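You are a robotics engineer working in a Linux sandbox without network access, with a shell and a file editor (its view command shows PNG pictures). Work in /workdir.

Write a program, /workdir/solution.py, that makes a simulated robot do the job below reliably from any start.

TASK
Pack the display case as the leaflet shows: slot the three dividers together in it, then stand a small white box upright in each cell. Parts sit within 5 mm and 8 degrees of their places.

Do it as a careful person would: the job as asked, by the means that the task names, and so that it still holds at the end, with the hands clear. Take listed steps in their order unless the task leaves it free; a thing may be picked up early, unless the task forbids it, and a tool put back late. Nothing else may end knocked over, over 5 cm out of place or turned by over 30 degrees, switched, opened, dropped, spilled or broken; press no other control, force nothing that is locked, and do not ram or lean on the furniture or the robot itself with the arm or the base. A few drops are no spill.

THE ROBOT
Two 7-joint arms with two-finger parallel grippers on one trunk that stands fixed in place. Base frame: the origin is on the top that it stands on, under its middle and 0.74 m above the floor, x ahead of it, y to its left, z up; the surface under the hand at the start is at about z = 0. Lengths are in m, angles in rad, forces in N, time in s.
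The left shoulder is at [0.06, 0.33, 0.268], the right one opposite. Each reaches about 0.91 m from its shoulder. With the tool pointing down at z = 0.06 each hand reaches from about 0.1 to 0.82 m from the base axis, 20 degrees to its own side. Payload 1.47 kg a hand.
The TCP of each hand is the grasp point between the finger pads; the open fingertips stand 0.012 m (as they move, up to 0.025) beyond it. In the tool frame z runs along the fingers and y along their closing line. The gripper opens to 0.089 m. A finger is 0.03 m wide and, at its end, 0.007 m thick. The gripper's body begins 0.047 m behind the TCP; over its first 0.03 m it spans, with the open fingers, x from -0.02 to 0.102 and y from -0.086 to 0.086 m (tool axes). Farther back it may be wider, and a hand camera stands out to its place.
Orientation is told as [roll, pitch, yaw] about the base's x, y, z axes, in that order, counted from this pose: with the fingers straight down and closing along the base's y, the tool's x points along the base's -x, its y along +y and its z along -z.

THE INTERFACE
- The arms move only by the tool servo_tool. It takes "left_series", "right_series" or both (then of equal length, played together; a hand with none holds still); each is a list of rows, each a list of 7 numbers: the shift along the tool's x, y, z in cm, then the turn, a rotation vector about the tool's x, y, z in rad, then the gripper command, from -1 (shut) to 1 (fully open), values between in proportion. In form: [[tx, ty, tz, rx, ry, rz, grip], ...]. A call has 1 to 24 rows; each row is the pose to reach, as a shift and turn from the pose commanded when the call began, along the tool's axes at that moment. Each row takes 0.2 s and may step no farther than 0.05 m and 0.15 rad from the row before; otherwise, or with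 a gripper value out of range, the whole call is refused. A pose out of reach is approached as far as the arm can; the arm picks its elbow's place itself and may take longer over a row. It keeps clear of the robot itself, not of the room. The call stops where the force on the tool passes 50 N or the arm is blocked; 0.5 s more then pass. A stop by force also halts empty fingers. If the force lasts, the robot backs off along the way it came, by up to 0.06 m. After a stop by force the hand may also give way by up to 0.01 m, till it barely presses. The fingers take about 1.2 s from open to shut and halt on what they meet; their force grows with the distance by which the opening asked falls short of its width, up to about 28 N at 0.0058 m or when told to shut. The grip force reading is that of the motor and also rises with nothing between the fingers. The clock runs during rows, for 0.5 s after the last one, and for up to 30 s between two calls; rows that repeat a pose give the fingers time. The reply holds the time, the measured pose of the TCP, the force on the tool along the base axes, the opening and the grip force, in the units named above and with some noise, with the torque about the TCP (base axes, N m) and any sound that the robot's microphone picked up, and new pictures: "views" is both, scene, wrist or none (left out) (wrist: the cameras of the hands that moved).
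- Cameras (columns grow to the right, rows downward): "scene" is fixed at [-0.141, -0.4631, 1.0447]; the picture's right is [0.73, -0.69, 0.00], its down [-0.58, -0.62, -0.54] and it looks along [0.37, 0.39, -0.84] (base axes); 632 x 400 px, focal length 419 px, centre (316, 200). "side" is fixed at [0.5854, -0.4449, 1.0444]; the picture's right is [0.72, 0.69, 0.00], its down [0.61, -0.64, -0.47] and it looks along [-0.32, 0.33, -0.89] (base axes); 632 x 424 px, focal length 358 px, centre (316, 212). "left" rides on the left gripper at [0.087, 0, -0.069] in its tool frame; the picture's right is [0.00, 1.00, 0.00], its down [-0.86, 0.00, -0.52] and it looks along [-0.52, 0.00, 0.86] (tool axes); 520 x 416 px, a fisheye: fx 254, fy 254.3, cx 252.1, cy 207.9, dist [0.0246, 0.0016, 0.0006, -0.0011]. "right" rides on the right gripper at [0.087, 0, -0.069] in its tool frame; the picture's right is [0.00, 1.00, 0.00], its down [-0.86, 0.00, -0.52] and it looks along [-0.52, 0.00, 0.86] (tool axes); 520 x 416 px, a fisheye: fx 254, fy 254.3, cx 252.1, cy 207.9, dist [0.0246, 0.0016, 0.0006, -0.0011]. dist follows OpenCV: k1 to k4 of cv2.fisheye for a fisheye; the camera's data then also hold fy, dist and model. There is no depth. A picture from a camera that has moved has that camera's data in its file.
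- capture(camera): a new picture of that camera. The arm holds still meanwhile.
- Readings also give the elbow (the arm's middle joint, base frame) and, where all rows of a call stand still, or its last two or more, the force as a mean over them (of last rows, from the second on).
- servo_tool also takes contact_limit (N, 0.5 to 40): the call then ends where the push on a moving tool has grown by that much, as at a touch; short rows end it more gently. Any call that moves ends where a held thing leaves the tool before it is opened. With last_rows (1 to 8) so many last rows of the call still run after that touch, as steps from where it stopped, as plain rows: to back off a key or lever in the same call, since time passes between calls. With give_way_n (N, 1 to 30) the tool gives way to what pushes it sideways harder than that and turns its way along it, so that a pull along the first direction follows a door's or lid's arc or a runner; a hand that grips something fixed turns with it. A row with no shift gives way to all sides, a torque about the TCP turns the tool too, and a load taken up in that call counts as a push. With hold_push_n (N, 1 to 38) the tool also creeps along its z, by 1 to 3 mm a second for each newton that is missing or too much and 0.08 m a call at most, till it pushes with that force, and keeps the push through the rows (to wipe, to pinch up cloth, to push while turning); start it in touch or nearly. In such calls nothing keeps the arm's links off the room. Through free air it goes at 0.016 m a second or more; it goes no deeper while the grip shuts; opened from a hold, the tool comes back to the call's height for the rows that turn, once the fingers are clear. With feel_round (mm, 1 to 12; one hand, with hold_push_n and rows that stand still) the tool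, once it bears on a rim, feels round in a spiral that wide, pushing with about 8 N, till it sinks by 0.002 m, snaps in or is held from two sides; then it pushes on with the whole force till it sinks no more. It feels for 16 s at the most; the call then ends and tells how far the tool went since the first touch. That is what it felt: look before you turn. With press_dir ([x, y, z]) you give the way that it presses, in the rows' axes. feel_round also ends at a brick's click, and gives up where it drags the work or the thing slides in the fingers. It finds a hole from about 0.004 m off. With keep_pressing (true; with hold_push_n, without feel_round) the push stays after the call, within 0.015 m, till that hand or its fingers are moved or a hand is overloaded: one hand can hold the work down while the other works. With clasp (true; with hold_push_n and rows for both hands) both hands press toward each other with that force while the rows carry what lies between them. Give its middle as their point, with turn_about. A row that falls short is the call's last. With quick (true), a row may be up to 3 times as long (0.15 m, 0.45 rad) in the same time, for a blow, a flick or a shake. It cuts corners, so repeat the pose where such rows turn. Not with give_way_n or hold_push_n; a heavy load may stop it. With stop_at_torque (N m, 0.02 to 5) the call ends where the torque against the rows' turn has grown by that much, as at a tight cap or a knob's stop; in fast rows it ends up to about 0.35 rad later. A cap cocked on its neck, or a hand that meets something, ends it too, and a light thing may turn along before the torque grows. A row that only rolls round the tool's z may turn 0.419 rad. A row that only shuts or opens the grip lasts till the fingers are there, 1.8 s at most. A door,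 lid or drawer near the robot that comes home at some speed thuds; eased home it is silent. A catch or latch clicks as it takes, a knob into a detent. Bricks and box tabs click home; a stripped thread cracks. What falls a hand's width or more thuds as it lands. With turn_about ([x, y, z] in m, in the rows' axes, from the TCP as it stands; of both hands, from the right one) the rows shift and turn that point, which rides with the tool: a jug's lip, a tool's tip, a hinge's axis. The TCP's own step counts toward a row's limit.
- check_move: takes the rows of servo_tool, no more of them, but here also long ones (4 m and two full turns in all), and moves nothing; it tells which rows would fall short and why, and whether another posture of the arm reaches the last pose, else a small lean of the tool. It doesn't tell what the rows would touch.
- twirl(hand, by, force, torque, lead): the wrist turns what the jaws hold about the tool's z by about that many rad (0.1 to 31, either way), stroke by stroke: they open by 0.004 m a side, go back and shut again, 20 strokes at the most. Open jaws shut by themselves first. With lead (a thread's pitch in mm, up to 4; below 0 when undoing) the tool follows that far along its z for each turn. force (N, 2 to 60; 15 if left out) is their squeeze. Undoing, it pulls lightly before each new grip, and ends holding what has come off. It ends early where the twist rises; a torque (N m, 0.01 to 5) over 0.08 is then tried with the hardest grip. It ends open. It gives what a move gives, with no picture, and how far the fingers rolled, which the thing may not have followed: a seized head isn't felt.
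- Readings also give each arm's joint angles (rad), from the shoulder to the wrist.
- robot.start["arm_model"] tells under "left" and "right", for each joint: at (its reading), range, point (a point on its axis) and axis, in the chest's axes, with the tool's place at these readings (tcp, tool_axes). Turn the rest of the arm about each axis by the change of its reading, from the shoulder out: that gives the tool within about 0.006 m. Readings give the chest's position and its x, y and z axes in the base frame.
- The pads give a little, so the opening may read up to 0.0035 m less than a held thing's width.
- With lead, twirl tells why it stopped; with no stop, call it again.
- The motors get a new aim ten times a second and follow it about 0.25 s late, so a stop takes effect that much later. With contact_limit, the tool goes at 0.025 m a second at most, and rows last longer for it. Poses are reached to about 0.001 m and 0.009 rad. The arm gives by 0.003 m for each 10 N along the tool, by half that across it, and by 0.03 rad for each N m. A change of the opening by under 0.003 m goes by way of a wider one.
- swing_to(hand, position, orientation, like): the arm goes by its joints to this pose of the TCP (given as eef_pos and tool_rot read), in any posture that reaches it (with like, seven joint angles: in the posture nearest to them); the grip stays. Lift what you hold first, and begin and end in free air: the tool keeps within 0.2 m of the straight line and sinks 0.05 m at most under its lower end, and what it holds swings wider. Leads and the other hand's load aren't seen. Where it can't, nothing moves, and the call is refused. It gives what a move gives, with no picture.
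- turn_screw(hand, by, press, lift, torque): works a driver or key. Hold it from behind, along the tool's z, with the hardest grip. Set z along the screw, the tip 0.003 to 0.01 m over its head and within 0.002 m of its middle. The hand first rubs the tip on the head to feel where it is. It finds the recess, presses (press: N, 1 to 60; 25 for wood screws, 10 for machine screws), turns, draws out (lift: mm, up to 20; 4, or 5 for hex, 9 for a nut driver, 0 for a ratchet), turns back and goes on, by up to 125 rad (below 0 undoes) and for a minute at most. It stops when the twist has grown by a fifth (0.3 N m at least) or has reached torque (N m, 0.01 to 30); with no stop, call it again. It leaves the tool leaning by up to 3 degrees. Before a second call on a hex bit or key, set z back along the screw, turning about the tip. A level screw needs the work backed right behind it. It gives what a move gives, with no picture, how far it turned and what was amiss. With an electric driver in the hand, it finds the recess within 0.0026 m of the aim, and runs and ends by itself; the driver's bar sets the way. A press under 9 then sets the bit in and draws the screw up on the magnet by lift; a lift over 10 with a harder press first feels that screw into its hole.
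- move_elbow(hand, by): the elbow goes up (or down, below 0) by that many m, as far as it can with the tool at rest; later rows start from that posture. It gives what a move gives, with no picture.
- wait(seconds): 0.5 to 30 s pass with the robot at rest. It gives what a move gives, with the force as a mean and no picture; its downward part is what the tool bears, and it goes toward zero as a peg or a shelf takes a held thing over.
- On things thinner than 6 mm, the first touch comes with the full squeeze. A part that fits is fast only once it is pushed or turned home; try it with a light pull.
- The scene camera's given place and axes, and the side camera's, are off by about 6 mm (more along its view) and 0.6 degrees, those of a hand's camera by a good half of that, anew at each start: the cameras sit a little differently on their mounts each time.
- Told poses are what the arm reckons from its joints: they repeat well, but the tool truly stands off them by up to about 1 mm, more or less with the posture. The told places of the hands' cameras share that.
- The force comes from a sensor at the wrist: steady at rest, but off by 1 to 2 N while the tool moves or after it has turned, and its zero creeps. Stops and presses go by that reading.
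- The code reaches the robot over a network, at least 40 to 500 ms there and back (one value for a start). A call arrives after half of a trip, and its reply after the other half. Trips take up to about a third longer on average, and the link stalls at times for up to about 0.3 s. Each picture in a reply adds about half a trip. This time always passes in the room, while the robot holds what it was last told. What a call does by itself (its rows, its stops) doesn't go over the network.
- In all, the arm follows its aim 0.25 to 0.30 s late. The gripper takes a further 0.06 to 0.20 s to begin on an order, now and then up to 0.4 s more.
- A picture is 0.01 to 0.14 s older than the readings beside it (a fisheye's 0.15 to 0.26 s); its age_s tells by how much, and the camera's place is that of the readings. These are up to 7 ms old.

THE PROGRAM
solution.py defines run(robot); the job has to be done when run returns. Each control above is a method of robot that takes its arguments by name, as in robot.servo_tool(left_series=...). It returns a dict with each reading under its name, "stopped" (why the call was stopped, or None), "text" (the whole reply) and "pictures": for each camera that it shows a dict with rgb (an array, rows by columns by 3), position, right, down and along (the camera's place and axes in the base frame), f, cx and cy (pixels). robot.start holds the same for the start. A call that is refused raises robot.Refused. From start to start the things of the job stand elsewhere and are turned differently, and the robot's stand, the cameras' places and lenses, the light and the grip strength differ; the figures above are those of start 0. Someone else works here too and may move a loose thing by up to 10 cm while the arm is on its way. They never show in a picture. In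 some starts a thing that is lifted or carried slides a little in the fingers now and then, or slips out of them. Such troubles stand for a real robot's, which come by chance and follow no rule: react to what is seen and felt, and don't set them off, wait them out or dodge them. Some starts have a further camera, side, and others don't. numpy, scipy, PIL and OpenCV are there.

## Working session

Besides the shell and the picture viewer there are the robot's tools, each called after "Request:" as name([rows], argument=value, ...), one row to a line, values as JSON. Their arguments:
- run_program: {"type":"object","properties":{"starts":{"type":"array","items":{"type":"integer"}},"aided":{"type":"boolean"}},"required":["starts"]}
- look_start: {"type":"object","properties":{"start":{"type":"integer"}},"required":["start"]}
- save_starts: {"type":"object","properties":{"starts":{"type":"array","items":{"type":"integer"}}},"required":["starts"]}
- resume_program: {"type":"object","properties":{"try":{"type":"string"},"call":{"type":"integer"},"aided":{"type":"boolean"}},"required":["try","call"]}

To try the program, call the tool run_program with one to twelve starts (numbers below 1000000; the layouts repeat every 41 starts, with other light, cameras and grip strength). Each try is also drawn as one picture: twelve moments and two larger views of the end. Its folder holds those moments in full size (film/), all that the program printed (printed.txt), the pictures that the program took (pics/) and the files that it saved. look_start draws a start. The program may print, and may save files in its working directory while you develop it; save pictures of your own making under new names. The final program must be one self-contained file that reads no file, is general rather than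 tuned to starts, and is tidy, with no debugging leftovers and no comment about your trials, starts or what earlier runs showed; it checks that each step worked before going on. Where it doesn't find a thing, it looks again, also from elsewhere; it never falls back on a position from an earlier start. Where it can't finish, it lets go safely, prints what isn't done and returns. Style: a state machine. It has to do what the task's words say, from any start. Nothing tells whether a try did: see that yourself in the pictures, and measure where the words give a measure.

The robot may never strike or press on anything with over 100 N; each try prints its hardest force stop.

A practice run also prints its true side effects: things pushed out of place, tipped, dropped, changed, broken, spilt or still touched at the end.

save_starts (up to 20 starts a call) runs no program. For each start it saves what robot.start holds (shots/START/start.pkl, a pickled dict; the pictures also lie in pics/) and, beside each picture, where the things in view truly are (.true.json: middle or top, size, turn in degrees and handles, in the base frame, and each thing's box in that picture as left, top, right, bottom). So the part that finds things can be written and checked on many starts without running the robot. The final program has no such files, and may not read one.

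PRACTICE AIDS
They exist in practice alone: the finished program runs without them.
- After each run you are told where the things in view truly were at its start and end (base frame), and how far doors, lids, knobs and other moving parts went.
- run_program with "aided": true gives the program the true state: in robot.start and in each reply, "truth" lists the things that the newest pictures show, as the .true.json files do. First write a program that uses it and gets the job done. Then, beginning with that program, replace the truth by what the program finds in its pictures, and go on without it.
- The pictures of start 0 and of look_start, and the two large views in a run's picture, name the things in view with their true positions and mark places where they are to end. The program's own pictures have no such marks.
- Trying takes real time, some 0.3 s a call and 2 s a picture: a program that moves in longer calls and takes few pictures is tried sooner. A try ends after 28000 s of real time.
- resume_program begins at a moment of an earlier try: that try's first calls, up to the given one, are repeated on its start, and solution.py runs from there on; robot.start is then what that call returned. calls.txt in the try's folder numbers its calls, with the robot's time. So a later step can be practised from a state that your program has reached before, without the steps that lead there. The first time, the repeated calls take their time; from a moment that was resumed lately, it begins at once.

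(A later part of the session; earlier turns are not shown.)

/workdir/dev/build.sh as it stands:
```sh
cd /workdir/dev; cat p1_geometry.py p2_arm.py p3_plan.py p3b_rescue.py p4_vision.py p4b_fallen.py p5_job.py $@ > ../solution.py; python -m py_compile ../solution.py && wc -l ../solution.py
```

```bash
cd /workdir/dev; cp bak8/p4b_fallen.py p4b_fallen.py; cat exp13.py; cat exp5.py; cat spy.py; cat t_n1.py
```

```text
# forced drops, to practise the rescue
_bring=Job.bring
def drop(J,rng,lo=.03,hi=1):
    a=J.arm;end=lifted(J.part,J.transfer.goal)@a.hold.grasp
    path=next(filter(a.can_follow,J.routes(a,a.aim,end,a.hold)))
    k=int(rng.uniform(lo,hi)**.6*len(path));first=max(0,k-8)
    if first: a.move(*path[:first],step=.048)
    rest=(path[first:]+[path[-1]]*6)[:k-first+8];rows=a.rows(rest)
    for r in rows[a.name+'_series'][max(0,k-first-1):]: r[6]=1 if J.part.kind=='box' else -.5
    a.note(J.robot.servo_tool(**rows),rest[-1]);say('DROP',J.part.kind,k,'of',len(path),path[k][:2,3]*1e3);a.set_opening(0);J.check_grip()
def bring(J):
    if not hasattr(J,'rng'):
        J.rng=np.random.default_rng(int(J.robot.start['pictures']['scene']['rgb'].sum())+SEED);J.todo=DROPS(J.rng)
    n=sum(p.part is not None for p in J.places)
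    if not J.todo and n>J.lastn and STOP: raise Done('ok')
    if J.todo and n>=J.todo[0]: J.lastn=n;J.todo.pop(0);drop(J,J.rng)
    return _bring(J)
Job.bring=bring;CUR['names'][bring]='bring'
SEED=0;STOP=True;CUR["limit"]=2600;MOST_SETBACKS=22;MOST_RESCUES=20
DROPS=lambda r:[0,0,1,1,2,2,2]

# forced drops, to practise the rescue
_bring=Job.bring
def drop(J,rng,lo=.03,hi=1):
    a=J.arm;end=lifted(J.part,J.transfer.goal)@a.hold.grasp
    path=next(filter(a.can_follow,J.routes(a,a.aim,end,a.hold)))
    k=int(rng.uniform(lo,hi)**1.5*len(path));first=max(0,k-8)
    if first: a.move(*path[:first],step=.048)
    rest=(path[first:]+[path[-1]]*6)[:k-first+8];rows=a.rows(rest)
    for r in rows[a.name+'_series'][max(0,k-first-1):]: r[6]=1 if J.part.kind=='box' else -.5
    a.note(J.robot.servo_tool(**rows),rest[-1]);say('DROP',J.part.kind,k,'of',len(path),path[k][:2,3]*1e3);a.set_opening(0);J.check_grip()
def bring(J):
    if not hasattr(J,'rng'):
        J.rng=np.random.default_rng(int(J.robot.start['pictures']['scene']['rgb'].sum())+SEED);J.todo=DROPS(J.rng)
    n=sum(p.part is not None for p in J.places)
    if not J.todo and n>J.lastn and STOP: raise Done('ok')
    if J.todo and n>=J.todo[0]: J.lastn=n;J.todo.pop(0);drop(J,J.rng)
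    return _bring(J)
Job.bring=bring;CUR['names'][bring]='bring'
SEED=0;STOP=True;CUR['limit']=2100;MOST_SETBACKS=8
DROPS=lambda r:[int(r.integers(0,3)),3] if r.random()<.6 else [3,4]


# ---- development only
import pickle,time,traceback
np.set_printoptions(precision=1,suppress=True,linewidth=220)
LOG=[];OUT=[];CUR={'tag':'','t0':time.time(),'limit':3300};_print=print
class Done(Exception): pass
def say(*a): OUT.append(' '.join(str(x) for x in a))
def print(*a): say('>>>',*a);_print(*a)
def _things(T):
    out=[]
    for t in T or []:
        k={'display case':'case','small white box':'box'}.get(t['name'],t['name'])
        if k in SIZES: out.append(Thing(k,upright(t['centre'],np.radians(t['yaw']))));out[-1].tilt=t['tilt']
    return out
class Spy:
    def __init__(s,r): s.r=r;s.start=r.start;s.Refused=r.Refused
    def __getattr__(s,n):
        def call(**k):
            try: r=getattr(s.r,n)(**k)
            except s.Refused as e: say('   refused',n,str(e)[:150]);raise
            if r.get('truth'): CUR['truth']=r['truth']
            if n=='check_move':
                if 'short' in r['text'] and not OUT[-1].startswith('   check'): say('   check:',r['text'][:30],r['text'].partition('(')[2][:90])
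            elif n=='capture':
                J=CUR['job'];a=[a for a in J.arms if a.name==k['camera']][0];p=dict(r['pictures'][a.name]);p['png']=cv2.imencode('.png',p.pop('rgb'))[1]
                LOG.append(dict(tag=CUR['tag'],name=a.name,pic=p,truth=r.get('truth'),mount=a.camera_mount,cal=a.camera_error,things=[(t.kind,t.pose,t.packed,t.astray) for t in J.bench.things if t is not J.part],stand=J.bench.stand and J.bench.stand.pose,part=J.part and (J.part.kind,J.part.pose),grasp=J.arm.hold and J.arm.hold.grasp,rd={k:v for k,v in a.readings.items() if k not in('pictures','truth','text','arm_model')}))
            else:
                h=k.get('hand') or('left' if 'left_series' in k else 'right')
                if r.get('stopped') and CUR['tag'] not in('press',) and not(CUR['tag']=='insert' and 'contact' in r['stopped'][:80] and 0): say('   stop',CUR['tag'],r['stopped'][11:60],np.array(r[h+'_eef_pos'])*1e3,'F',r[h+'_force'])
            if r.get('heard'): say('   HEARD',r['heard'])
            return r
        return call
_update=Hold.update
def _u(s,v):
    a=_update(s,v);sl=np.r_[s.slide[:3]*1e3,np.degrees(s.slide[3:])]
    if a<.75 or np.abs(sl-getattr(s,'last',0)).max()>1.2: say(f'   hold #{len(LOG)-1} {a:.2f}',sl)
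    s.last=sl;return a
Hold.update=_u
_learn=Aiming.learn
def _l(s,aim,sh): say('   miss',aim*1e3,round(sh*1e3,1));_learn(s,aim,sh)
Aiming.learn=_l
def _near(kind,p):
    c=[t for l in LOG[-2:] for t in _things(l['truth']) if t.kind==kind]
    return min(c,key=lambda t:np.linalg.norm(t.middle-p)) if c else None
def _err(kind,P):
    t=_near(kind,P[:3,3]);return t and np.r_[(P[:3,3]-t.middle)*1e3,np.degrees(tilt_of(P))-t.tilt]
_refine=Finder.polish
_rn=Job.remeasure_neighbours
def rn(J,v):
    CUR['mute']=1;old={t:t.pose for t in J.bench.things+[J.bench.stand] if t};r=_rn(J,v);CUR['mute']=0
    if r: say('   PUSHED',[(t.kind,(P[:3,3]*1e3).round(),(t.middle*1e3).round() if t in J.bench.things+[J.bench.stand] else 'gone') for t,P in old.items() if t.pose is not P or t not in J.bench.things+[J.bench.stand]])
    return r
Job.remeasure_neighbours=rn
def _r(s,poses):
    P,r=_refine(s,poses);CUR.get('mute') or say(f'   found {s.kind} {r:.2f}',(P[:3,3]*1e3).round(),'tilt',round(np.degrees(tilt_of(P))),'err',_err(s.kind,P));return P,r
Finder.polish=_r
_correct=Hold.correct
def _c(s,P):
    g=s.grasp;_correct(s,P);d=inverse(g)@s.grasp;say('   corrected',d[:3,3]*1e3,np.degrees(rotvec_of(d)),'err',_err(s.part.kind,CUR['job'].arm.pose@inverse(s.grasp)))
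Hold.correct=_c
_st=Job.stroke
def st(J,a,s,e):
    f=_st(J,a,s,e);d=unit((s-e)[:3,3]);say('   F',round(f@d,1),round(f[2],1));return f
Job.stroke=st
QUIET='raise_hands survey find_case take_stock approach grip lift bring align insert release judge find_fallen'.split()
def _wrap(name):
    f=getattr(Job,name)
    def g(J):
        if time.time()-CUR['t0']>CUR['limit']: raise Done('TIME')
        CUR['tag']=name;r=f(J);a=J.arm;pre=f"{a.readings['clock']:.0f} #{len(LOG)-1} {name}"
        if name=='calibrate_cameras': say(pre,*[np.r_[b.camera_error[:3]*1e3,np.degrees(b.camera_error[3:6])*10,b.camera_error[6]*1e3] for b in J.arms],J.bench.case.middle*1e3,round(np.degrees(yaw_of(J.bench.case.pose)),2))
        elif name=='find_parts': say(pre,J.missing,[(t.kind[:2],*(t.middle[:2]*1e3).round().astype(int).tolist()) for t in J.bench.things if not t.packed])
        elif name=='choose':
            if r==J.approach: t=J.transfer;say(pre,J.place.name,t.arm.name,f'cost {t.cost:.1f} lean {np.arcsin(t.grasp[2,0]):.1f} off {t.grasp[0,3]*1e3:.0f}',t.part.middle[:2]*1e3,'' if t.packs else 'RELAY')
        elif name=='regrasp' and r==J.bring: t=J.transfer;say(pre,f'cost {t.cost:.1f} slant {slant_of(t.goal@t.grasp):.2f} tilt {tilt_of(t.goal):.1f}',t.goal[:2,3]*1e3)
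        elif name=='press': say('  ',pre,'misses',J.misses)
        elif name=='rescue':
            w=J.remedy;say(pre,CUR['names'][r.__func__],f'{w.arm.name} first {w.first} cost {w.cost:.1f} slant {slant_of(J.part.pose@w.reach):.1f} at {w.grasp[:3,3]*1e3} suits {suits_packing(J.part,w.grasp)}' if isinstance(w,Seizure) else (w.arm.name,round(np.degrees(yaw_of(w.hinge))),round(float(w.risen),2),'alone' if w.grasp is None else 'two') if isinstance(w,Tipping) else '')
        elif name not in QUIET: say(pre,a.name,'->',CUR['names'].get(getattr(r,'__func__',0)))
        return r
    setattr(Job,name,g);CUR.setdefault('names',{})[g]=name
for _n in QUIET+'calibrate_cameras find_parts choose set_down press inspect revisit recover search examine rescue seize ease_up lift_out catch push_upright tip_up drag regrasp show hand_over level lay_aside remeasure_case finish'.split():
    if hasattr(Job,_n): _wrap(_n)
def run(robot):
    say('begin')
    try:
        CUR['job']=J=Job(Spy(robot));J.run()
    except Done as e: say('DONE',e)
    except Exception: say(traceback.format_exc()[-900:]);raise
    finally:
        say('real s',round(time.time()-CUR['t0']),'cpu',round(time.process_time()));pickle.dump(LOG,open('log.pkl','wb'));open('out.txt','w').write('\n'.join(OUT)+'\n')
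# offline hand-overs for many grasps: does each end with the giver parked and a way to the case?
src=open('t_dry.py').read();exec(src[:src.index('_t=Job.travel')])
from sv import L
Lg=L('038','138');part_of=int(sys.argv[1]);rng=np.random.default_rng(part_of);t0=time.time();N=0;bad=0
def trial(kind,side,grasp,verbose=False):
    global J,TAG
    TAG=[''];F=Fake();J=Job(F);l=Lg[91]
    J.bench.things=[Thing(*t) for t in l['things']];J.bench.stand=Thing('stand',l['stand']);J.place=J.places[2 if kind[0]=='l' else 0]
    if kind[0]=='s': J.bench.things=[t for t in J.bench.things if not t.packed or t.kind=='case']
    for a in J.arms: a.readings.update(F.put(a,a.parking,a.elbow_up(a.parking)));a.aim=a.parking
    a=J.arm=J.arms[side];P=tool_pose((.33,.1*a.side,.3),.5*a.side);J.part=Thing(kind,P@inverse(grasp),astray=True);J.bench.things.append(J.part)
    a.hold=Hold(J.part,grasp);a.readings.update(F.put(a,P,a.elbow_up(P),a.hold.width));a.aim=P;a.asked_opening=0
    st=J.show
    try:
        for _ in range(9):
            TAG.append(st.__name__)
            if st in(J.align,J.lay_aside): break
            st=st()
    except Setback as e: TAG.append(str(e))
    return TAG
if __name__=='__main__':
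  while time.time()-t0<float(sys.argv[2]):
    kind=('short divider','long divider')[rng.integers(2)];S=[w for w in seizures(Thing(kind,np.eye(4))) if w.skew in(.25,SPAN_ROLL)][::2]
    k=rng.choice(len(S),p=(p:=np.exp(-np.array([w.cost-2*(not w.first)*regrasps_after(Thing(kind,np.eye(4)),w.grasp)-1.6*abs(w.first) for w in S])*2))/p.sum());side=int(rng.integers(2))
    T=trial(kind,side,S[k].grasp);N+=1
    if T[-1]!='align' or T.count('.')<2*T.count('show'): bad+=T[-1]!='align';print(kind[0],side,k,(S[k].grasp[:3,3]*1e3).round(),' '.join(T).replace('hand_over','H').replace('show','S')[-60:])
  print(N,bad)
```

```bash
cd /workdir/dev; sed -i 's/^SEED=0;/SEED=1;/' exp13.py; sh build.sh; cp ../solution.py /tmp/clean.py; head -12 t_dry.py; sh build.sh spy.py exp13.py; (OMP_NUM_THREADS=1 nohup python t_n1.py 11 1500 > /tmp/n1_11.txt 2>&1 &) ; sleep 45; cat /tmp/n1_11.txt
```

```text
2512 ../solution.py
from vt import *
import pickle
exec(open('p5_job.py').read())
res=pickle.load(open('/workdir/data/fits.pkl','rb'))
class Fake:
    start=FR.start
    class Refused(Exception): pass
    def put(s,a,P,q,w=None):
        ang=Rotation.from_matrix((P@FINGERS_DOWN@HALF_TURN)[:3,:3]).as_euler('xyz')
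        r={a.name+'_eef_pos':P[:3,3],a.name+'_tool_rot':ang,a.name+'_joint angles':q,'stopped':None}
        if w is not None: r[a.name+'_width']=w
        return r
2625 ../solution.py
```

Request:
run_program(starts=[124,125,126,128,129,130,131,132,133,134,135,136], aided=true)

```text
start 124: the program ran to its end; ended at 1974 s after 1007 calls; force stops 0; side effects: none; picture: runs/039_start124/film.png
truly, at the start (base frame, m): short divider middle [0.246, 0.586, 0.052], turned -103.0 degrees; long divider middle [0.306, 0.573, 0.052], turned -103.0 degrees; long divider middle [0.366, 0.559, 0.052], turned -103.0 degrees; small white box middle [0.162, 0.007, 0.058], turned -18.0 degrees; small white box middle [0.107, -0.162, 0.058], turned 16.0 degrees; small white box middle [0.325, -0.009, 0.058], turned -70.0 degrees; small white box middle [0.319, -0.225, 0.058], turned 82.0 degrees; small white box middle [0.442, 0.128, 0.058], turned -85.0 degrees; small white box middle [0.435, -0.09, 0.058], turned -70.0 degrees; leaflet middle [0.605, 0.224, 0.133], turned -92.0 degrees; divider stand middle [0.306, 0.573, 0.015], turned -103.0 degrees; display case middle [0.285, 0.25, 0.04], turned -90.0 degrees
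truly, at the end (base frame, m): short divider middle [0.284, 0.25, 0.047], turned 0.0 degrees; long divider middle [0.436, 0.336, 0.002], turned -80.0 degrees; long divider middle [0.313, 0.25, 0.047], turned 90.0 degrees; small white box middle [0.162, 0.007, 0.058], turned -18.0 degrees; small white box middle [0.107, -0.162, 0.058], turned 16.0 degrees; small white box middle [0.325, -0.009, 0.058], turned -70.0 degrees; small white box middle [0.319, -0.225, 0.058], turned 82.0 degrees; small white box middle [0.442, 0.128, 0.058], turned -85.0 degrees; small white box middle [0.435, -0.09, 0.058], turned -70.0 degrees
Setback: the short divider is not in the fingers, which stand 0 mm apart
Setback: the short divider is not in the fingers, which stand 0 mm apart
Setback: the long divider is not in the fingers, which stand 0 mm apart
Setback: the long divider is not in the fingers, which stand 72 mm apart
Setback: the long divider is not in the fingers, which stand 71 mm apart
Setback: the long divider is not in the fingers, which stand 71 mm apart
Setback: the long divider is not in the fingers, which stand 73 mm apart
Setback: the long divider is not in the fingers, which stand 73 mm apart
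Setback: the long divider is not in the fingers, which stand 71 mm apart
Setback: the long divider is not in the fingers, which stand 71 mm apart
Setback: the long divider is not in the fingers, which stand 72 mm apart
Setback: the long divider is not in the fingers, which stand 0 mm apart
Setback: the long divider is not in the fingers, which stand 71 mm apart
No hand can get at the fallen long divider.
Not in place: the near long divider, the far left box, the far right box, the near left box, the near right box, the middle left box, the middle right box.

start 125: the program ran to its end; ended at 2172 s after 1430 calls; force stops 0; side effects: none; picture: runs/039_start125/film.png
truly, at the start (base frame, m): short divider middle [0.327, 0.539, 0.052], turned -114.0 degrees; long divider middle [0.383, 0.513, 0.052], turned -114.0 degrees; long divider middle [0.44, 0.488, 0.052], turned -114.0 degrees; small white box middle [0.087, 0.115, 0.058], turned -51.0 degrees; small white box middle [0.226, -0.155, 0.058], turned 176.0 degrees; small white box middle [0.398, 0.031, 0.058], turned 172.0 degrees; small white box middle [0.329, -0.273, 0.058], turned 89.0 degrees; small white box middle [0.563, -0.069, 0.058], turned 172.0 degrees; small white box middle [0.455, -0.221, 0.058], turned 83.0 degrees; divider stand middle [0.383, 0.513, 0.015], turned -114.0 degrees; leaflet middle [0.621, 0.199, 0.133], turned -91.0 degrees; display case middle [0.285, 0.25, 0.04], turned -90.0 degrees
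truly, at the end (base frame, m): short divider middle [0.324, 0.251, 0.052], turned -180.0 degrees; long divider middle [0.386, 0.516, 0.052], turned -114.0 degrees; long divider middle [0.442, 0.497, 0.052], turned -114.0 degrees; small white box middle [0.087, 0.115, 0.058], turned -51.0 degrees; small white box middle [0.226, -0.155, 0.058], turned 176.0 degrees; small white box middle [0.398, 0.031, 0.058], turned 172.0 degrees; small white box middle [0.329, -0.272, 0.058], turned 89.0 degrees; small white box middle [0.563, -0.069, 0.058], turned 172.0 degrees; small white box middle [0.455, -0.221, 0.058], turned 83.0 degrees; divider stand middle [0.383, 0.513, 0.015], turned -114.0 degrees; leaflet middle [0.621, 0.199, 0.133], turned -91.0 degrees
Setback: the short divider is not in the fingers, which stand 0 mm apart
Setback: the short divider is not in the fingers, which stand 0 mm apart
Setback: the short divider does not go in
Setback: the short divider does not go in
Setback: the short divider does not go in
Setback: the short divider does not go in
Setback: the top of the short divider is 5 mm off its height
Setback: the top of the short divider is 6 mm off its height
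Setback: the top of the short divider is 5 mm off its height
Setback: the top of the short divider is 4 mm off its height
Setback: the top of the short divider is 4 mm off its height
Setback: the top of the short divider is 5 mm off its height

start 126: the program ran to its end; ended at 2203 s after 1161 calls; force stops 0; side effects: cross divider is still touched; picture: runs/039_start126/film.png
truly, at the start (base frame, m): short divider middle [0.133, 0.1, 0.052], turned -115.0 degrees; long divider middle [0.189, 0.074, 0.052], turned -115.0 degrees; long divider middle [0.246, 0.048, 0.052], turned -115.0 degrees; small white box middle [0.121, -0.182, 0.058], turned -60.0 degrees; small white box middle [0.178, -0.677, 0.058], turned 110.0 degrees; small white box middle [0.211, -0.465, 0.058], turned -76.0 degrees; small white box middle [0.318, -0.644, 0.058], turned -103.0 degrees; small white box middle [0.52, -0.532, 0.058], turned 4.0 degrees; small white box middle [0.52, -0.69, 0.058], turned 89.0 degrees; leaflet middle [0.548, -0.246, 0.133], turned -78.0 degrees; display case middle [0.285, -0.25, 0.04], turned -90.0 degrees; divider stand middle [0.189, 0.074, 0.015], turned -115.0 degrees
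truly, at the end (base frame, m): short divider middle [0.284, -0.249, 0.047], turned -180.0 degrees; long divider middle [0.313, -0.248, 0.047], turned -90.0 degrees; long divider middle [0.329, 0.029, 0.299], turned -151.0 degrees; small white box middle [0.121, -0.182, 0.058], turned -60.0 degrees; small white box middle [0.178, -0.677, 0.058], turned 110.0 degrees; small white box middle [0.211, -0.465, 0.058], turned -76.0 degrees; small white box middle [0.318, -0.644, 0.058], turned -103.0 degrees; small white box middle [0.52, -0.532, 0.058], turned 4.0 degrees; small white box middle [0.52, -0.69, 0.058], turned 89.0 degrees; divider stand middle [0.189, 0.074, 0.015], turned -115.0 degrees; leaflet middle [0.549, -0.247, 0.133], turned -78.0 degrees; display case middle [0.285, -0.249, 0.04], turned -90.0 degrees
Setback: the short divider is not in the fingers, which stand 0 mm apart
Setback: the short divider is not in the fingers, which stand 0 mm apart
Setback: the long divider is not in the fingers, which stand 0 mm apart
Setback: the long divider is not in the fingers, which stand 0 mm apart
Setback: the long divider is not in the fingers, which stand 0 mm apart
Setback: the long divider is not in the fingers, which stand 71 mm apart
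Setback: the long divider is not in the fingers, which stand 0 mm apart
Setback: the long divider is not in the fingers, which stand 0 mm apart
Setback: the long divider is not in the fingers, which stand 71 mm apart
Setback: the long divider is not in the fingers, which stand 62 mm apart
Setback: the long divider is not in the fingers, which stand 0 mm apart

start 128: the program ran to its end; ended at 2305 s after 1081 calls; force stops 0; side effects: none; picture: runs/039_start128/film.png
truly, at the start (base frame, m): short divider middle [0.186, 0.147, 0.052], turned -112.0 degrees; long divider middle [0.244, 0.124, 0.052], turned -112.0 degrees; long divider middle [0.301, 0.101, 0.052], turned -112.0 degrees; small white box middle [0.177, -0.437, 0.058], turned -172.0 degrees; small white box middle [0.111, -0.753, 0.058], turned -154.0 degrees; small white box middle [0.483, -0.748, 0.058], turned -76.0 degrees; small white box middle [0.396, -0.577, 0.058], turned -38.0 degrees; small white box middle [0.454, -0.264, 0.058], turned 29.0 degrees; small white box middle [0.215, -0.543, 0.058], turned 31.0 degrees; leaflet middle [0.629, -0.2, 0.133], turned -90.0 degrees; divider stand middle [0.244, 0.124, 0.015], turned -112.0 degrees; display case middle [0.285, -0.25, 0.04], turned -90.0 degrees
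truly, at the end (base frame, m): short divider middle [0.285, -0.25, 0.047], turned 0.0 degrees; long divider middle [0.314, -0.25, 0.047], turned -90.0 degrees; long divider middle [0.142, -0.136, 0.002], turned -97.0 degrees; small white box middle [0.177, -0.437, 0.058], turned -172.0 degrees; small white box middle [0.111, -0.753, 0.058], turned -154.0 degrees; small white box middle [0.483, -0.748, 0.058], turned -76.0 degrees; small white box middle [0.396, -0.577, 0.058], turned -38.0 degrees; small white box middle [0.454, -0.264, 0.058], turned 29.0 degrees; small white box middle [0.215, -0.543, 0.058], turned 31.0 degrees; display case middle [0.286, -0.25, 0.04], turned -90.0 degrees; divider stand middle [0.246, 0.123, 0.015], turned -111.0 degrees
Setback: the short divider is not in the fingers, which stand 0 mm apart
Setback: the short divider is not in the fingers, which stand 0 mm apart
Setback: the long divider is not in the fingers, which stand 0 mm apart
Setback: the long divider is not in the fingers, which stand 0 mm apart
Setback: the long divider is not in the fingers, which stand 71 mm apart
Setback: the long divider is not in the fingers, which stand 73 mm apart
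Setback: the long divider is not in the fingers, which stand 73 mm apart
Setback: the long divider is not in the fingers, which stand 0 mm apart
Setback: the long divider is not in the fingers, which stand 0 mm apart
Setback: the long divider is not in the fingers, which stand 72 mm apart

start 129: the program ran to its end; ended at 1945 s after 1185 calls; force stops 0; side effects: none; picture: runs/039_start129/film.png
truly, at the start (base frame, m): short divider middle [0.19, 0.313, 0.052], turned -85.0 degrees; long divider middle [0.252, 0.318, 0.052], turned -85.0 degrees; long divider middle [0.314, 0.323, 0.052], turned -85.0 degrees; small white box middle [0.095, -0.203, 0.058], turned 167.0 degrees; small white box middle [0.227, -0.455, 0.058], turned 94.0 degrees; small white box middle [0.213, -0.275, 0.058], turned -93.0 degrees; small white box middle [0.393, -0.444, 0.058], turned 97.0 degrees; small white box middle [0.448, -0.156, 0.058], turned 34.0 degrees; small white box middle [0.379, -0.295, 0.058], turned -78.0 degrees; leaflet middle [0.619, -0.03, 0.133], turned -90.0 degrees; display case middle [0.285, -0.05, 0.04], turned -90.0 degrees; divider stand middle [0.252, 0.318, 0.015], turned -85.0 degrees
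truly, at the end (base frame, m): short divider middle [0.283, -0.05, 0.047], turned -180.0 degrees; long divider middle [0.475, 0.08, 0.002], turned -90.0 degrees; long divider middle [0.312, -0.049, 0.047], turned 90.0 degrees; small white box middle [0.095, -0.203, 0.058], turned 167.0 degrees; small white box middle [0.227, -0.455, 0.058], turned 94.0 degrees; small white box middle [0.213, -0.275, 0.058], turned -93.0 degrees; small white box middle [0.393, -0.444, 0.058], turned 97.0 degrees; small white box middle [0.448, -0.156, 0.058], turned 34.0 degrees; small white box middle [0.379, -0.295, 0.058], turned -78.0 degrees
Setback: the short divider is not in the fingers, which stand 0 mm apart
Setback: the short divider is not in the fingers, which stand 0 mm apart
Setback: the long divider is not in the fingers, which stand 0 mm apart
Setback: the long divider is not in the fingers, which stand 0 mm apart
Setback: the long divider is not in the fingers, which stand 0 mm apart
Setback: the long divider is not in the fingers, which stand 0 mm apart
Setback: the long divider is not in the fingers, which stand 0 mm apart
Setback: the long divider has slid in the fingers
Setback: the long divider has slid in the fingers
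Setback: the long divider has slid in the fingers
Setback: the long divider has slid in the fingers
Setback: the long divider has slid in the fingers
Setback: the long divider has slid in the fingers
Setback: the long divider has slid in the fingers
Setback: the long divider has slid in the fingers
Setback: the long divider has slid in the fingers
Setback: the long divider has slid in the fingers
Setback: the long divider has slid in the fingers
Setback: the long divider has slid in the fingers
Setback: the long divider has slid in the fingers
Setback: the long divider has slid in the fingers
Setback: the long divider has slid in the fingers
Setback: the long divider has slid in the fingers
Not in place: the near long divider, the far left box, the far right box, the near left box, the near right box, the middle left box, the middle right box.

start 130: the program ran to its end; ended at 557 s after 280 calls; force stops 0; side effects: none; picture: runs/039_start130/film.png
truly, at the start (base frame, m): short divider middle [0.121, 0.025, 0.052], turned -82.0 degrees; long divider middle [0.183, 0.034, 0.052], turned -82.0 degrees; long divider middle [0.244, 0.043, 0.052], turned -82.0 degrees; small white box middle [0.133, -0.47, 0.058], turned 157.0 degrees; small white box middle [0.124, -0.635, 0.058], turned 176.0 degrees; small white box middle [0.31, -0.548, 0.058], turned 172.0 degrees; small white box middle [0.505, -0.548, 0.058], turned 56.0 degrees; small white box middle [0.451, -0.379, 0.058], turned 82.0 degrees; small white box middle [0.37, -0.643, 0.058], turned 169.0 degrees; divider stand middle [0.183, 0.034, 0.015], turned -82.0 degrees; display case middle [0.285, -0.25, 0.04], turned -90.0 degrees; leaflet middle [0.629, -0.232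, 0.133], turned -88.0 degrees
truly, at the end (base frame, m): short divider middle [0.282, -0.237, 0.005], turned -123.0 degrees; long divider middle [0.182, 0.034, 0.052], turned -82.0 degrees; long divider middle [0.244, 0.042, 0.052], turned -82.0 degrees; small white box middle [0.133, -0.47, 0.058], turned 157.0 degrees; small white box middle [0.124, -0.635, 0.058], turned 176.0 degrees; small white box middle [0.31, -0.548, 0.058], turned 172.0 degrees; small white box middle [0.505, -0.548, 0.058], turned 56.0 degrees; small white box middle [0.451, -0.379, 0.058], turned 82.0 degrees; small white box middle [0.37, -0.643, 0.058], turned 169.0 degrees
Setback: the short divider is not in the fingers, which stand 0 mm apart
Not in place: the short divider, the far long divider, the near long divider, the far left box, the far right box, the near left box, the near right box, the middle left box, the middle right box.

start 131: the program ran to its end; ended at 1566 s after 827 calls; force stops 0; side effects: cocktail box is still touched; picture: runs/039_start131/film.png
truly, at the start (base frame, m): short divider middle [0.273, 0.572, 0.052], turned -88.0 degrees; long divider middle [0.335, 0.574, 0.052], turned -88.0 degrees; long divider middle [0.397, 0.576, 0.052], turned -88.0 degrees; small white box middle [0.444, 0.197, 0.058], turned 100.0 degrees; small white box middle [0.16, -0.197, 0.058], turned 41.0 degrees; small white box middle [0.333, 0.011, 0.058], turned -95.0 degrees; small white box middle [0.162, -0.018, 0.058], turned -121.0 degrees; small white box middle [0.437, 0.068, 0.058], turned 178.0 degrees; small white box middle [0.624, -0.121, 0.058], turned 8.0 degrees; display case middle [0.285, 0.25, 0.04], turned -90.0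 degrees; leaflet middle [0.623, 0.237, 0.133], turned -88.0 degrees; divider stand middle [0.335, 0.574, 0.015], turned -88.0 degrees
truly, at the end (base frame, m): short divider middle [0.284, 0.249, 0.047], turned 180.0 degrees; long divider middle [0.313, 0.249, 0.047], turned 90.0 degrees; long divider middle [0.255, 0.248, 0.047], turned 90.0 degrees; small white box middle [0.443, 0.196, 0.202], turned 100.0 degrees; small white box middle [0.16, -0.197, 0.058], turned 41.0 degrees; small white box middle [0.333, 0.011, 0.058], turned -95.0 degrees; small white box middle [0.162, -0.018, 0.058], turned -121.0 degrees; small white box middle [0.437, 0.068, 0.058], turned 178.0 degrees; small white box middle [0.624, -0.121, 0.058], turned 8.0 degrees; leaflet middle [0.623, 0.237, 0.133], turned -88.0 degrees; display case middle [0.285, 0.249, 0.04], turned -90.0 degrees
Setback: the short divider is not in the fingers, which stand 0 mm apart
Setback: the short divider is not in the fingers, which stand 0 mm apart
Setback: the long divider is not in the fingers, which stand 0 mm apart
Setback: the long divider is not in the fingers, which stand 0 mm apart
Setback: the long divider is not in the fingers, which stand 0 mm apart
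Setback: the long divider is not in the fingers, which stand 0 mm apart
Setback: the long divider is not in the fingers, which stand 0 mm apart

start 132: the program ran to its end; ended at 1629 s after 927 calls; force stops 0; side effects: cocktail box is still touched; picture: runs/039_start132/film.png
truly, at the start (base frame, m): short divider middle [0.369, 0.492, 0.052], turned -77.0 degrees; long divider middle [0.43, 0.506, 0.052], turned -77.0 degrees; long divider middle [0.49, 0.521, 0.052], turned -77.0 degrees; small white box middle [0.135, -0.07, 0.058], turned 162.0 degrees; small white box middle [0.075, -0.192, 0.058], turned -89.0 degrees; small white box middle [0.282, -0.104, 0.058], turned -96.0 degrees; small white box middle [0.213, -0.278, 0.058], turned 91.0 degrees; small white box middle [0.429, -0.096, 0.058], turned 9.0 degrees; small white box middle [0.47, -0.244, 0.058], turned 70.0 degrees; leaflet middle [0.607, 0.17, 0.133], turned -91.0 degrees; display case middle [0.285, 0.15, 0.04], turned -90.0 degrees; divider stand middle [0.43, 0.506, 0.015], turned -77.0 degrees
truly, at the end (base frame, m): short divider middle [0.286, 0.151, 0.047], turned 0.0 degrees; long divider middle [0.314, 0.151, 0.047], turned 91.0 degrees; long divider middle [0.257, 0.15, 0.047], turned 90.0 degrees; small white box middle [0.135, -0.071, 0.058], turned 162.0 degrees; small white box middle [0.075, -0.192, 0.058], turned -89.0 degrees; small white box middle [0.282, -0.104, 0.058], turned -96.0 degrees; small white box middle [0.213, -0.278, 0.058], turned 91.0 degrees; small white box middle [0.429, -0.094, 0.203], turned 9.0 degrees; small white box middle [0.47, -0.244, 0.058], turned 70.0 degrees; leaflet middle [0.607, 0.17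, 0.133], turned -91.0 degrees; display case middle [0.286, 0.151, 0.04], turned -90.0 degrees
Setback: the short divider is not in the fingers, which stand 0 mm apart
Setback: the short divider is not in the fingers, which stand 0 mm apart
Setback: the long divider is not in the fingers, which stand 0 mm apart
Setback: the long divider is not in the fingers, which stand 0 mm apart
Setback: the long divider is not in the fingers, which stand 0 mm apart
Setback: the right hand met something on its way to the long divider
Setback: the long divider is not in the fingers, which stand 0 mm apart
Setback: the long divider is not in the fingers, which stand 0 mm apart

start 133: the program ran to its end; ended at 2171 s after 991 calls; force stops 0; side effects: none; picture: runs/039_start133/film.png
truly, at the start (base frame, m): short divider middle [0.32, 0.506, 0.052], turned -119.0 degrees; long divider middle [0.374, 0.476, 0.052], turned -119.0 degrees; long divider middle [0.428, 0.445, 0.052], turned -119.0 degrees; small white box middle [0.475, -0.106, 0.058], turned -25.0 degrees; small white box middle [0.279, -0.058, 0.058], turned -141.0 degrees; small white box middle [0.466, 0.087, 0.058], turned -97.0 degrees; small white box middle [0.307, -0.294, 0.058], turned -13.0 degrees; small white box middle [0.067, -0.153, 0.058], turned 78.0 degrees; small white box middle [0.489, -0.293, 0.058], turned 119.0 degrees; display case middle [0.285, 0.15, 0.04], turned -90.0 degrees; leaflet middle [0.616, 0.19, 0.133], turned -88.0 degrees; divider stand middle [0.374, 0.476, 0.015], turned -119.0 degrees
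truly, at the end (base frame, m): short divider middle [0.284, 0.15, 0.047], turned 180.0 degrees; long divider middle [0.313, 0.15, 0.047], turned -91.0 degrees; long divider middle [0.34, -0.396, 0.002], turned -176.0 degrees; small white box middle [0.475, -0.106, 0.058], turned -25.0 degrees; small white box middle [0.279, -0.058, 0.058], turned -141.0 degrees; small white box middle [0.467, 0.087, 0.058], turned -96.0 degrees; small white box middle [0.307, -0.294, 0.058], turned -13.0 degrees; small white box middle [0.067, -0.153, 0.058], turned 78.0 degrees; small white box middle [0.489, -0.293, 0.058], turned 119.0 degrees; marker pen middle [0.62, -0.42, 0.009], turned -25.0 degrees
Setback: the short divider is not in the fingers, which stand 0 mm apart
Setback: the short divider is not in the fingers, which stand 0 mm apart
Setback: the long divider is not in the fingers, which stand 0 mm apart
Setback: the long divider is not in the fingers, which stand 0 mm apart
Setback: the long divider is not in the fingers, which stand 0 mm apart
Setback: the long divider is not in the fingers, which stand 0 mm apart

start 134: the program ran to its end; ended at 1872 s after 842 calls; force stops 0; side effects: cocktail box is still touched; picture: runs/039_start134/film.png
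truly, at the start (base frame, m): short divider middle [0.34, 0.589, 0.052], turned -80.0 degrees; long divider middle [0.401, 0.6, 0.052], turned -80.0 degrees; long divider middle [0.462, 0.611, 0.052], turned -80.0 degrees; small white box middle [0.246, -0.014, 0.058], turned -98.0 degrees; small white box middle [0.137, -0.031, 0.058], turned 106.0 degrees; small white box middle [0.344, -0.014, 0.058], turned -101.0 degrees; small white box middle [0.52, -0.009, 0.058], turned -76.0 degrees; small white box middle [0.099, -0.173, 0.058], turned 29.0 degrees; small white box middle [0.467, -0.214, 0.058], turned -152.0 degrees; divider stand middle [0.401, 0.6, 0.015], turned -80.0 degrees; leaflet middle [0.627, 0.288, 0.133], turned -87.0 degrees; display case middle [0.285, 0.25, 0.04], turned -90.0 degrees
truly, at the end (base frame, m): short divider middle [0.286, 0.251, 0.047], turned 180.0 degrees; long divider middle [0.257, 0.251, 0.047], turned -90.0 degrees; long divider middle [0.314, 0.251, 0.047], turned 90.0 degrees; small white box middle [0.247, -0.018, 0.058], turned -98.0 degrees; small white box middle [0.137, -0.031, 0.058], turned 106.0 degrees; small white box middle [0.344, -0.014, 0.058], turned -101.0 degrees; small white box middle [0.52, -0.009, 0.058], turned -76.0 degrees; small white box middle [0.099, -0.172, 0.203], turned 29.0 degrees; small white box middle [0.467, -0.214, 0.058], turned -152.0 degrees
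Setback: the short divider is not in the fingers, which stand 0 mm apart
Setback: the short divider is not in the fingers, which stand 0 mm apart
Setback: the long divider is not in the fingers, which stand 0 mm apart
Setback: the long divider is not in the fingers, which stand 0 mm apart
Setback: the long divider is not in the fingers, which stand 0 mm apart
Setback: the long divider is not in the fingers, which stand 0 mm apart
Setback: the long divider is not in the fingers, which stand 0 mm apart

start 135: the program ran to its end; ended at 2045 s after 854 calls; force stops 0; side effects: none; picture: runs/039_start135/film.png
truly, at the start (base frame, m): short divider middle [0.171, 0.501, 0.052], turned -58.0 degrees; long divider middle [0.223, 0.534, 0.052], turned -58.0 degrees; long divider middle [0.276, 0.567, 0.052], turned -58.0 degrees; small white box middle [0.194, -0.015, 0.058], turned -122.0 degrees; small white box middle [0.057, -0.19, 0.058], turned 99.0 degrees; small white box middle [0.441, 0.128, 0.058], turned -118.0 degrees; small white box middle [0.312, -0.271, 0.058], turned -75.0 degrees; small white box middle [0.449, -0.04, 0.058], turned 165.0 degrees; small white box middle [0.448, -0.184, 0.058], turned -88.0 degrees; display case middle [0.285, 0.25, 0.04], turned -90.0 degrees; leaflet middle [0.612, 0.281, 0.133], turned -91.0 degrees; divider stand middle [0.223, 0.534, 0.015], turned -58.0 degrees
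truly, at the end (base frame, m): short divider middle [0.245, -0.152, 0.002], turned 61.0 degrees; long divider middle [0.223, 0.534, 0.052], turned -58.0 degrees; long divider middle [0.276, 0.567, 0.052], turned -58.0 degrees; small white box middle [0.194, -0.014, 0.058], turned -122.0 degrees; small white box middle [0.057, -0.19, 0.058], turned 99.0 degrees; small white box middle [0.441, 0.128, 0.058], turned -118.0 degrees; small white box middle [0.312, -0.271, 0.058], turned -75.0 degrees; small white box middle [0.449, -0.04, 0.058], turned 165.0 degrees; small white box middle [0.448, -0.184, 0.058], turned -88.0 degrees
Setback: the short divider is not in the fingers, which stand 0 mm apart
Setback: the short divider is not in the fingers, which stand 0 mm apart

start 136: the program ran to its end; ended at 1422 s after 836 calls; force stops 0; side effects: cocktail box is still touched; picture: runs/039_start136/film.png
truly, at the start (base frame, m): short divider middle [0.178, 0.255, 0.052], turned -98.0 degrees; long divider middle [0.24, 0.247, 0.052], turned -98.0 degrees; long divider middle [0.301, 0.238, 0.052], turned -98.0 degrees; small white box middle [0.092, -0.148, 0.058], turned -55.0 degrees; small white box middle [0.116, -0.524, 0.058], turned 153.0 degrees; small white box middle [0.409, -0.377, 0.058], turned 84.0 degrees; small white box middle [0.211, -0.412, 0.058], turned 16.0 degrees; small white box middle [0.281, -0.288, 0.058], turned -170.0 degrees; small white box middle [0.394, -0.563, 0.058], turned 40.0 degrees; leaflet middle [0.534, -0.063, 0.133], turned -89.0 degrees; display case middle [0.285, -0.05, 0.04], turned -90.0 degrees
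truly, at the end (base frame, m): short divider middle [0.285, -0.051, 0.047], turned 0.0 degrees; long divider middle [0.257, -0.05, 0.047], turned -90.0 degrees; long divider middle [0.314, -0.051, 0.047], turned -91.0 degrees; small white box middle [0.092, -0.147, 0.202], turned -55.0 degrees; small white box middle [0.116, -0.524, 0.058], turned 153.0 degrees; small white box middle [0.409, -0.377, 0.058], turned 84.0 degrees; small white box middle [0.211, -0.412, 0.058], turned 16.0 degrees; small white box middle [0.281, -0.288, 0.058], turned -170.0 degrees; small white box middle [0.394, -0.563, 0.058], turned 40.0 degrees; display case middle [0.285, -0.051, 0.04], turned -90.0 degrees
Setback: the short divider is not in the fingers, which stand 0 mm apart
Setback: the short divider is not in the fingers, which stand 0 mm apart
Setback: the long divider is not in the fingers, which stand 0 mm apart
Setback: the long divider is not in the fingers, which stand 0 mm apart
Setback: the long divider is not in the fingers, which stand 0 mm apart
Setback: the long divider is not in the fingers, which stand 0 mm apart
Setback: the long divider is not in the fingers, which stand 0 mm apart
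```

```bash
cd /workdir/dev; cat /tmp/n1_11.txt | tail -20; grep -n -A75 "DROP long" /workdir/runs/039_start124/out.txt | cut -c1-170 | sed -n 1,110p
```

```text
l 0 180 [ 86.   0. -42.]  S . . H S level . bring align
l 1 209 [-90.  -0. -38.] . bring the right arm finds no way to carry the long divider
l 1 154 [ 50.   0. -38.] . bring the right arm finds no way to carry the long divider
l 0 205 [-10.  -0. -38.]  S . . H S level . bring align
l 0 148 [-50.   0. -38.]  S . . H S level . bring align
l 0 179 [ 66.   0. -42.]  S . . H S level . bring align
l 1 154 [ 50.   0. -38.] . bring the right arm finds no way to carry the long divider
l 0 210 [-110.   -0.  -38.]  . bring the left arm finds no way to carry the long divider
s 1 148 [ 10.   0. -38.]  S . . H S level . bring align
l 1 209 [-90.  -0. -38.] . bring the right arm finds no way to carry the long divider
l 0 200 [ 30.   0. -38.]  S . . H S level . bring align
s 0 113 [-30.   0. -38.]  S . . H S level . bring align
l 0 207 [-50.  -0. -38.]  . bring the left arm finds no way to carry the long divider
s 0 113 [-30.   0. -38.]  S . . H S level . bring align
s 0 113 [-30.   0. -38.]  S . . H S level . bring align
l 1 154 [ 50.   0. -38.] . bring the right arm finds no way to carry the long divider
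l 0 207 [-50.  -0. -38.]  . bring the left arm finds no way to carry the long divider
373 8
43:DROP long divider 7 of 9 [313.9 315.7]
44->>> Setback: the long divider is not in the fingers, which stand 0 mm apart
45-559 #49 recover left -> search
46-577 #52 search left -> find_fallen
47-   found long divider 0.75 [417. 337.  20.] tilt 111 err [-0.9  0.4  2.8  0.9]
48-   found long divider 0.76 [418. 337.  18.] tilt 110 err [-0.   0.2  0.7  0.4]
49-   found long divider 0.84 [418. 337.  17.] tilt 111 err [-0.  -0.4  0.3  1.1]
50-607 #56 examine left -> judge
51-607 #56 rescue seize left first 1 cost 4.6 slant 0.2 at [-100.   -9.    0.] suits False
52-   stop seize row 4 (left hand): the force on the tool changed  [423.4 437.6  27.9] F [0.4, -1.0, 1.8]
53-660 #56 seize left -> lift_out
54->>> Setback: the long divider is not in the fingers, which stand 72 mm apart
55-   stop recover row 3 (left hand): the held thing left the tool;  [425.7 437.1  37.7] F [1.2, 0.0, 0.0]
56-666 #56 recover left -> search
57-682 #59 search left -> find_fallen
58-   found long divider 0.86 [419. 335.  19.] tilt 111 err [0.2 1.2 1.9 1.1]
59-   found long divider 0.89 [419. 335.  19.] tilt 111 err [0.  1.  1.6 1.4]
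60-   found long divider 0.86 [419. 335.  18.] tilt 111 err [0.3 0.6 1.2 0.6]
61-711 #63 examine left -> judge
62-711 #63 rescue seize left first -1 cost 4.2 slant 0.2 at [80.  9.  0.] suits False
63-   stop seize row 3 (left hand): the force on the tool changed  [421.4 415.2  28.6] F [-0.1, -0.1, 1.1]
64-771 #63 seize left -> lift_out
65-   stop lift_out row 6 (left hand): the held thing left the tool;  [420.8 415.8  47. ] F [1.8, -0.2, 0.2]
66->>> Setback: the long divider is not in the fingers, which stand 71 mm apart
67-779 #63 recover left -> search
68-798 #66 search left -> find_fallen
69-   found long divider 0.85 [422. 334.  16.] tilt 107 err [ 0.1 -0.3 -1.  -3.7]
70-   found long divider 0.86 [422. 334.  17.] tilt 110 err [ 0.1  0.2  0.4 -0.5]
71-   found long divider 0.87 [422. 334.  18.] tilt 110 err [ 0.2 -0.1  0.8 -0.6]
72-827 #70 examine left -> judge
73-827 #70 rescue seize left first 1 cost 4.2 slant 0.2 at [80.  9.  0.] suits False
74-   stop seize row 4 (left hand): the force on the tool changed  [418.  414.2  27.9] F [-0.4, -0.4, 1.4]
75-876 #70 seize left -> lift_out
76-   stop lift_out row 5 (left hand): the held thing left the tool;  [417.1 414.8  40.5] F [-0.3, 0.3, 0.3]
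77->>> Setback: the long divider is not in the fingers, which stand 71 mm apart
78-884 #70 recover left -> search
79-900 #73 search left -> find_fallen
80-   found long divider 0.91 [429. 335.  17.] tilt 108 err [ 0.2  0.   2.1 -0.7]
81-   found long divider 0.90 [429. 335.  17.] tilt 110 err [0.4 0.2 1.6 1.1]
82-   found long divider 0.90 [429. 335.  16.] tilt 108 err [ 0.3 -0.3  0.7 -0.9]
83-930 #77 examine left -> judge
84-930 #77 rescue seize left first 1 cost 4.2 slant 0.2 at [-80.  -9.   0.] suits False
85-   stop seize row 3 (left hand): the force on the tool changed  [426.5 415.7  26.6] F [-0.8, -0.3, 1.2]
86-979 #77 seize left -> lift_out
87->>> Setback: the long divider is not in the fingers, which stand 73 mm apart
88-   stop recover row 2 (left hand): the force on the tool changed  [431.7 417.   29.8] F [2.1, 0.6, 0.4]
89-987 #77 recover left -> search
90-1003 #80 search left -> find_fallen
91-   found long divider 0.92 [433. 335.   6.] tilt 96 err [ 0.8 -0.6  2.1  3. ]
92-   found long divider 0.92 [432. 335.   6.] tilt 95 err [-0.  -0.7  1.7  1.6]
93-   found long divider 0.93 [432. 336.   5.] tilt 93 err [ 0.2 -0.   1.2  0.1]
94-1035 #84 examine left -> judge
95-1035 #84 rescue seize left first -1 cost 4.2 slant 0.1 at [-80.  -9.   0.] suits False
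96-   stop seize row 11 (left hand): the force on the tool changed [411.  413.4  21.8] F [0.5, -0.2, 0.7]
97-   stop seize row 7 (left hand): the force on the tool changed  [424.  415.6  15.3] F [-0.3, -0.3, 1.0]
98-1097 #84 seize left -> lift_out
99->>> Setback: the long divider is not in the fingers, which stand 73 mm apart
100-   stop recover row 2 (left hand): the force on the tool changed  [430.3 417.1  20.1] F [2.0, 0.8, 0.9]
101-1106 #84 recover left -> search
102-1125 #87 search left -> find_fallen
103-   found long divider 0.92 [436. 336.   3.] tilt 88 err [ 0.2 -0.1  0.9 -1.9]
104-   found long divider 0.88 [436. 337.   2.] tilt 90 err [-0.3  0.6  0.4  0. ]
105-   found long divider 0.91 [436. 335.   2.] tilt 90 err [-0.2 -0.6  0.3 -0.2]
106-1154 #91 examine left -> judge
107-1154 #91 rescue seize left first 1 cost 4.2 slant 0.1 at [80.  9.  0.] suits False
108-   stop seize row 10 (left hand): the force on the tool changed [428.9 416.1  19.1] F [-0.2, -0.1, 0.4]
109-   stop seize row 2 (left hand): the force on the tool changed  [415.6 413.3  17.5] F [0.2, -0.4, 0.4]
110-1212 #91 seize left -> lift_out
111->>> Setback: the long divider is not in the fingers, which stand 71 mm apart
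112-1220 #91 recover left -> search
113-1239 #94 search left -> find_fallen
114-   found long divider 0.90 [435. 336.   4.] tilt 92 err [ 0.2 -0.   1.8  2.2]
115-   found long divider 0.88 [435. 336.   3.] tilt 91 err [ 0.2 -0.1  0.9  1.4]
116-   found long divider 0.92 [435. 335.   3.] tilt 90 err [ 0.4 -0.6  0.8 -0.5]
117-1268 #98 examine left -> judge
118-1268 #98 rescue seize left first -1 cost 4.2 slant 0.1 at [80.  9.  0.] suits False
--
146:DROP long divider 4 of 8 [336.7 395.4]
147->>> Setback: the long divider is not in the fingers, which stand 0 mm apart
148-1531 #116 recover left -> search
149-1549 #119 search left -> find_fallen
150-   found long divider 0.79 [299. 461.  54.] tilt 91 err [ 0.2 -1.   0.3 -0.5]
151-   found long divider 0.84 [299. 461.  55.] tilt 92 err [-0.1 -0.7  0.6  0.4]
152-   found long divider 0.80 [299. 462.  54.] tilt 92 err [ 0.4  0.  -0.1  0.1]
153-1579 #123 examine left -> judge
154-1579 #123 rescue seize left first 0 cost 1.6 slant 1.2 at [-25.9   0.   42.1] suits True
155-1618 #123 seize left -> ease_up
156-1622 #123 ease_up left -> lift_out
157-1628 #123 lift_out left -> regrasp
158-1628 #123 regrasp left -> show
159-   check: left hand would fall short: ro row 6: the arm would meet the robot's body; short by 0.032 m and 0.0 rad; another posture 
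160-   found long divider 0.62 [329.  29. 294.] tilt 19 err [ 0.1 -0.3  0.5  0.2]
161-   corrected [ 0.1  0.  -2.9] [ 0.   0.7 -0. ] err [ 0.  -0.1  0.5  0.2]
162-1647 #125 show left -> level
163-1657 #126 level left -> bring
164-   stop insert row 19 (left hand): the force on the tool changed [314.1 275.7  90.1] F [-0.4, 0.2, 0.9]
165-   1689 #129 press misses 0
166-   found long divider 0.92 [436. 336.   2.] tilt 90 err [0.  0.1 0.5 0.2]
167-1711 #133 examine left -> judge
168-1711 #133 rescue examine 
169-   found long divider 0.93 [437. 335.   2.] tilt 90 err [ 0.5 -0.9  0.2 -0.4]
170-1764 #139 examine left -> judge
171-1764 #139 rescue seize left first -1 cost 4.2 slant 0.1 at [-80.  -9.   0.] suits False
172-   stop seize row 11 (left hand): the force on the tool changed [429.1 414.9  19.1] F [-0.6, -0.1, 0.7]
173-   stop seize row 2 (left hand): the force on the tool changed  [416.5 412.7  17.7] F [-0.5, -0.1, 0.4]
174-1820 #139 seize left -> lift_out
175->>> Setback: the long divider is not in the fingers, which stand 71 mm apart
176-1827 #139 recover left -> search
177-1842 #142 search left -> find_fallen
178-   found long divider 0.91 [436. 336.   2.] tilt 91 err [0.4 0.4 0.4 0.9]
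```

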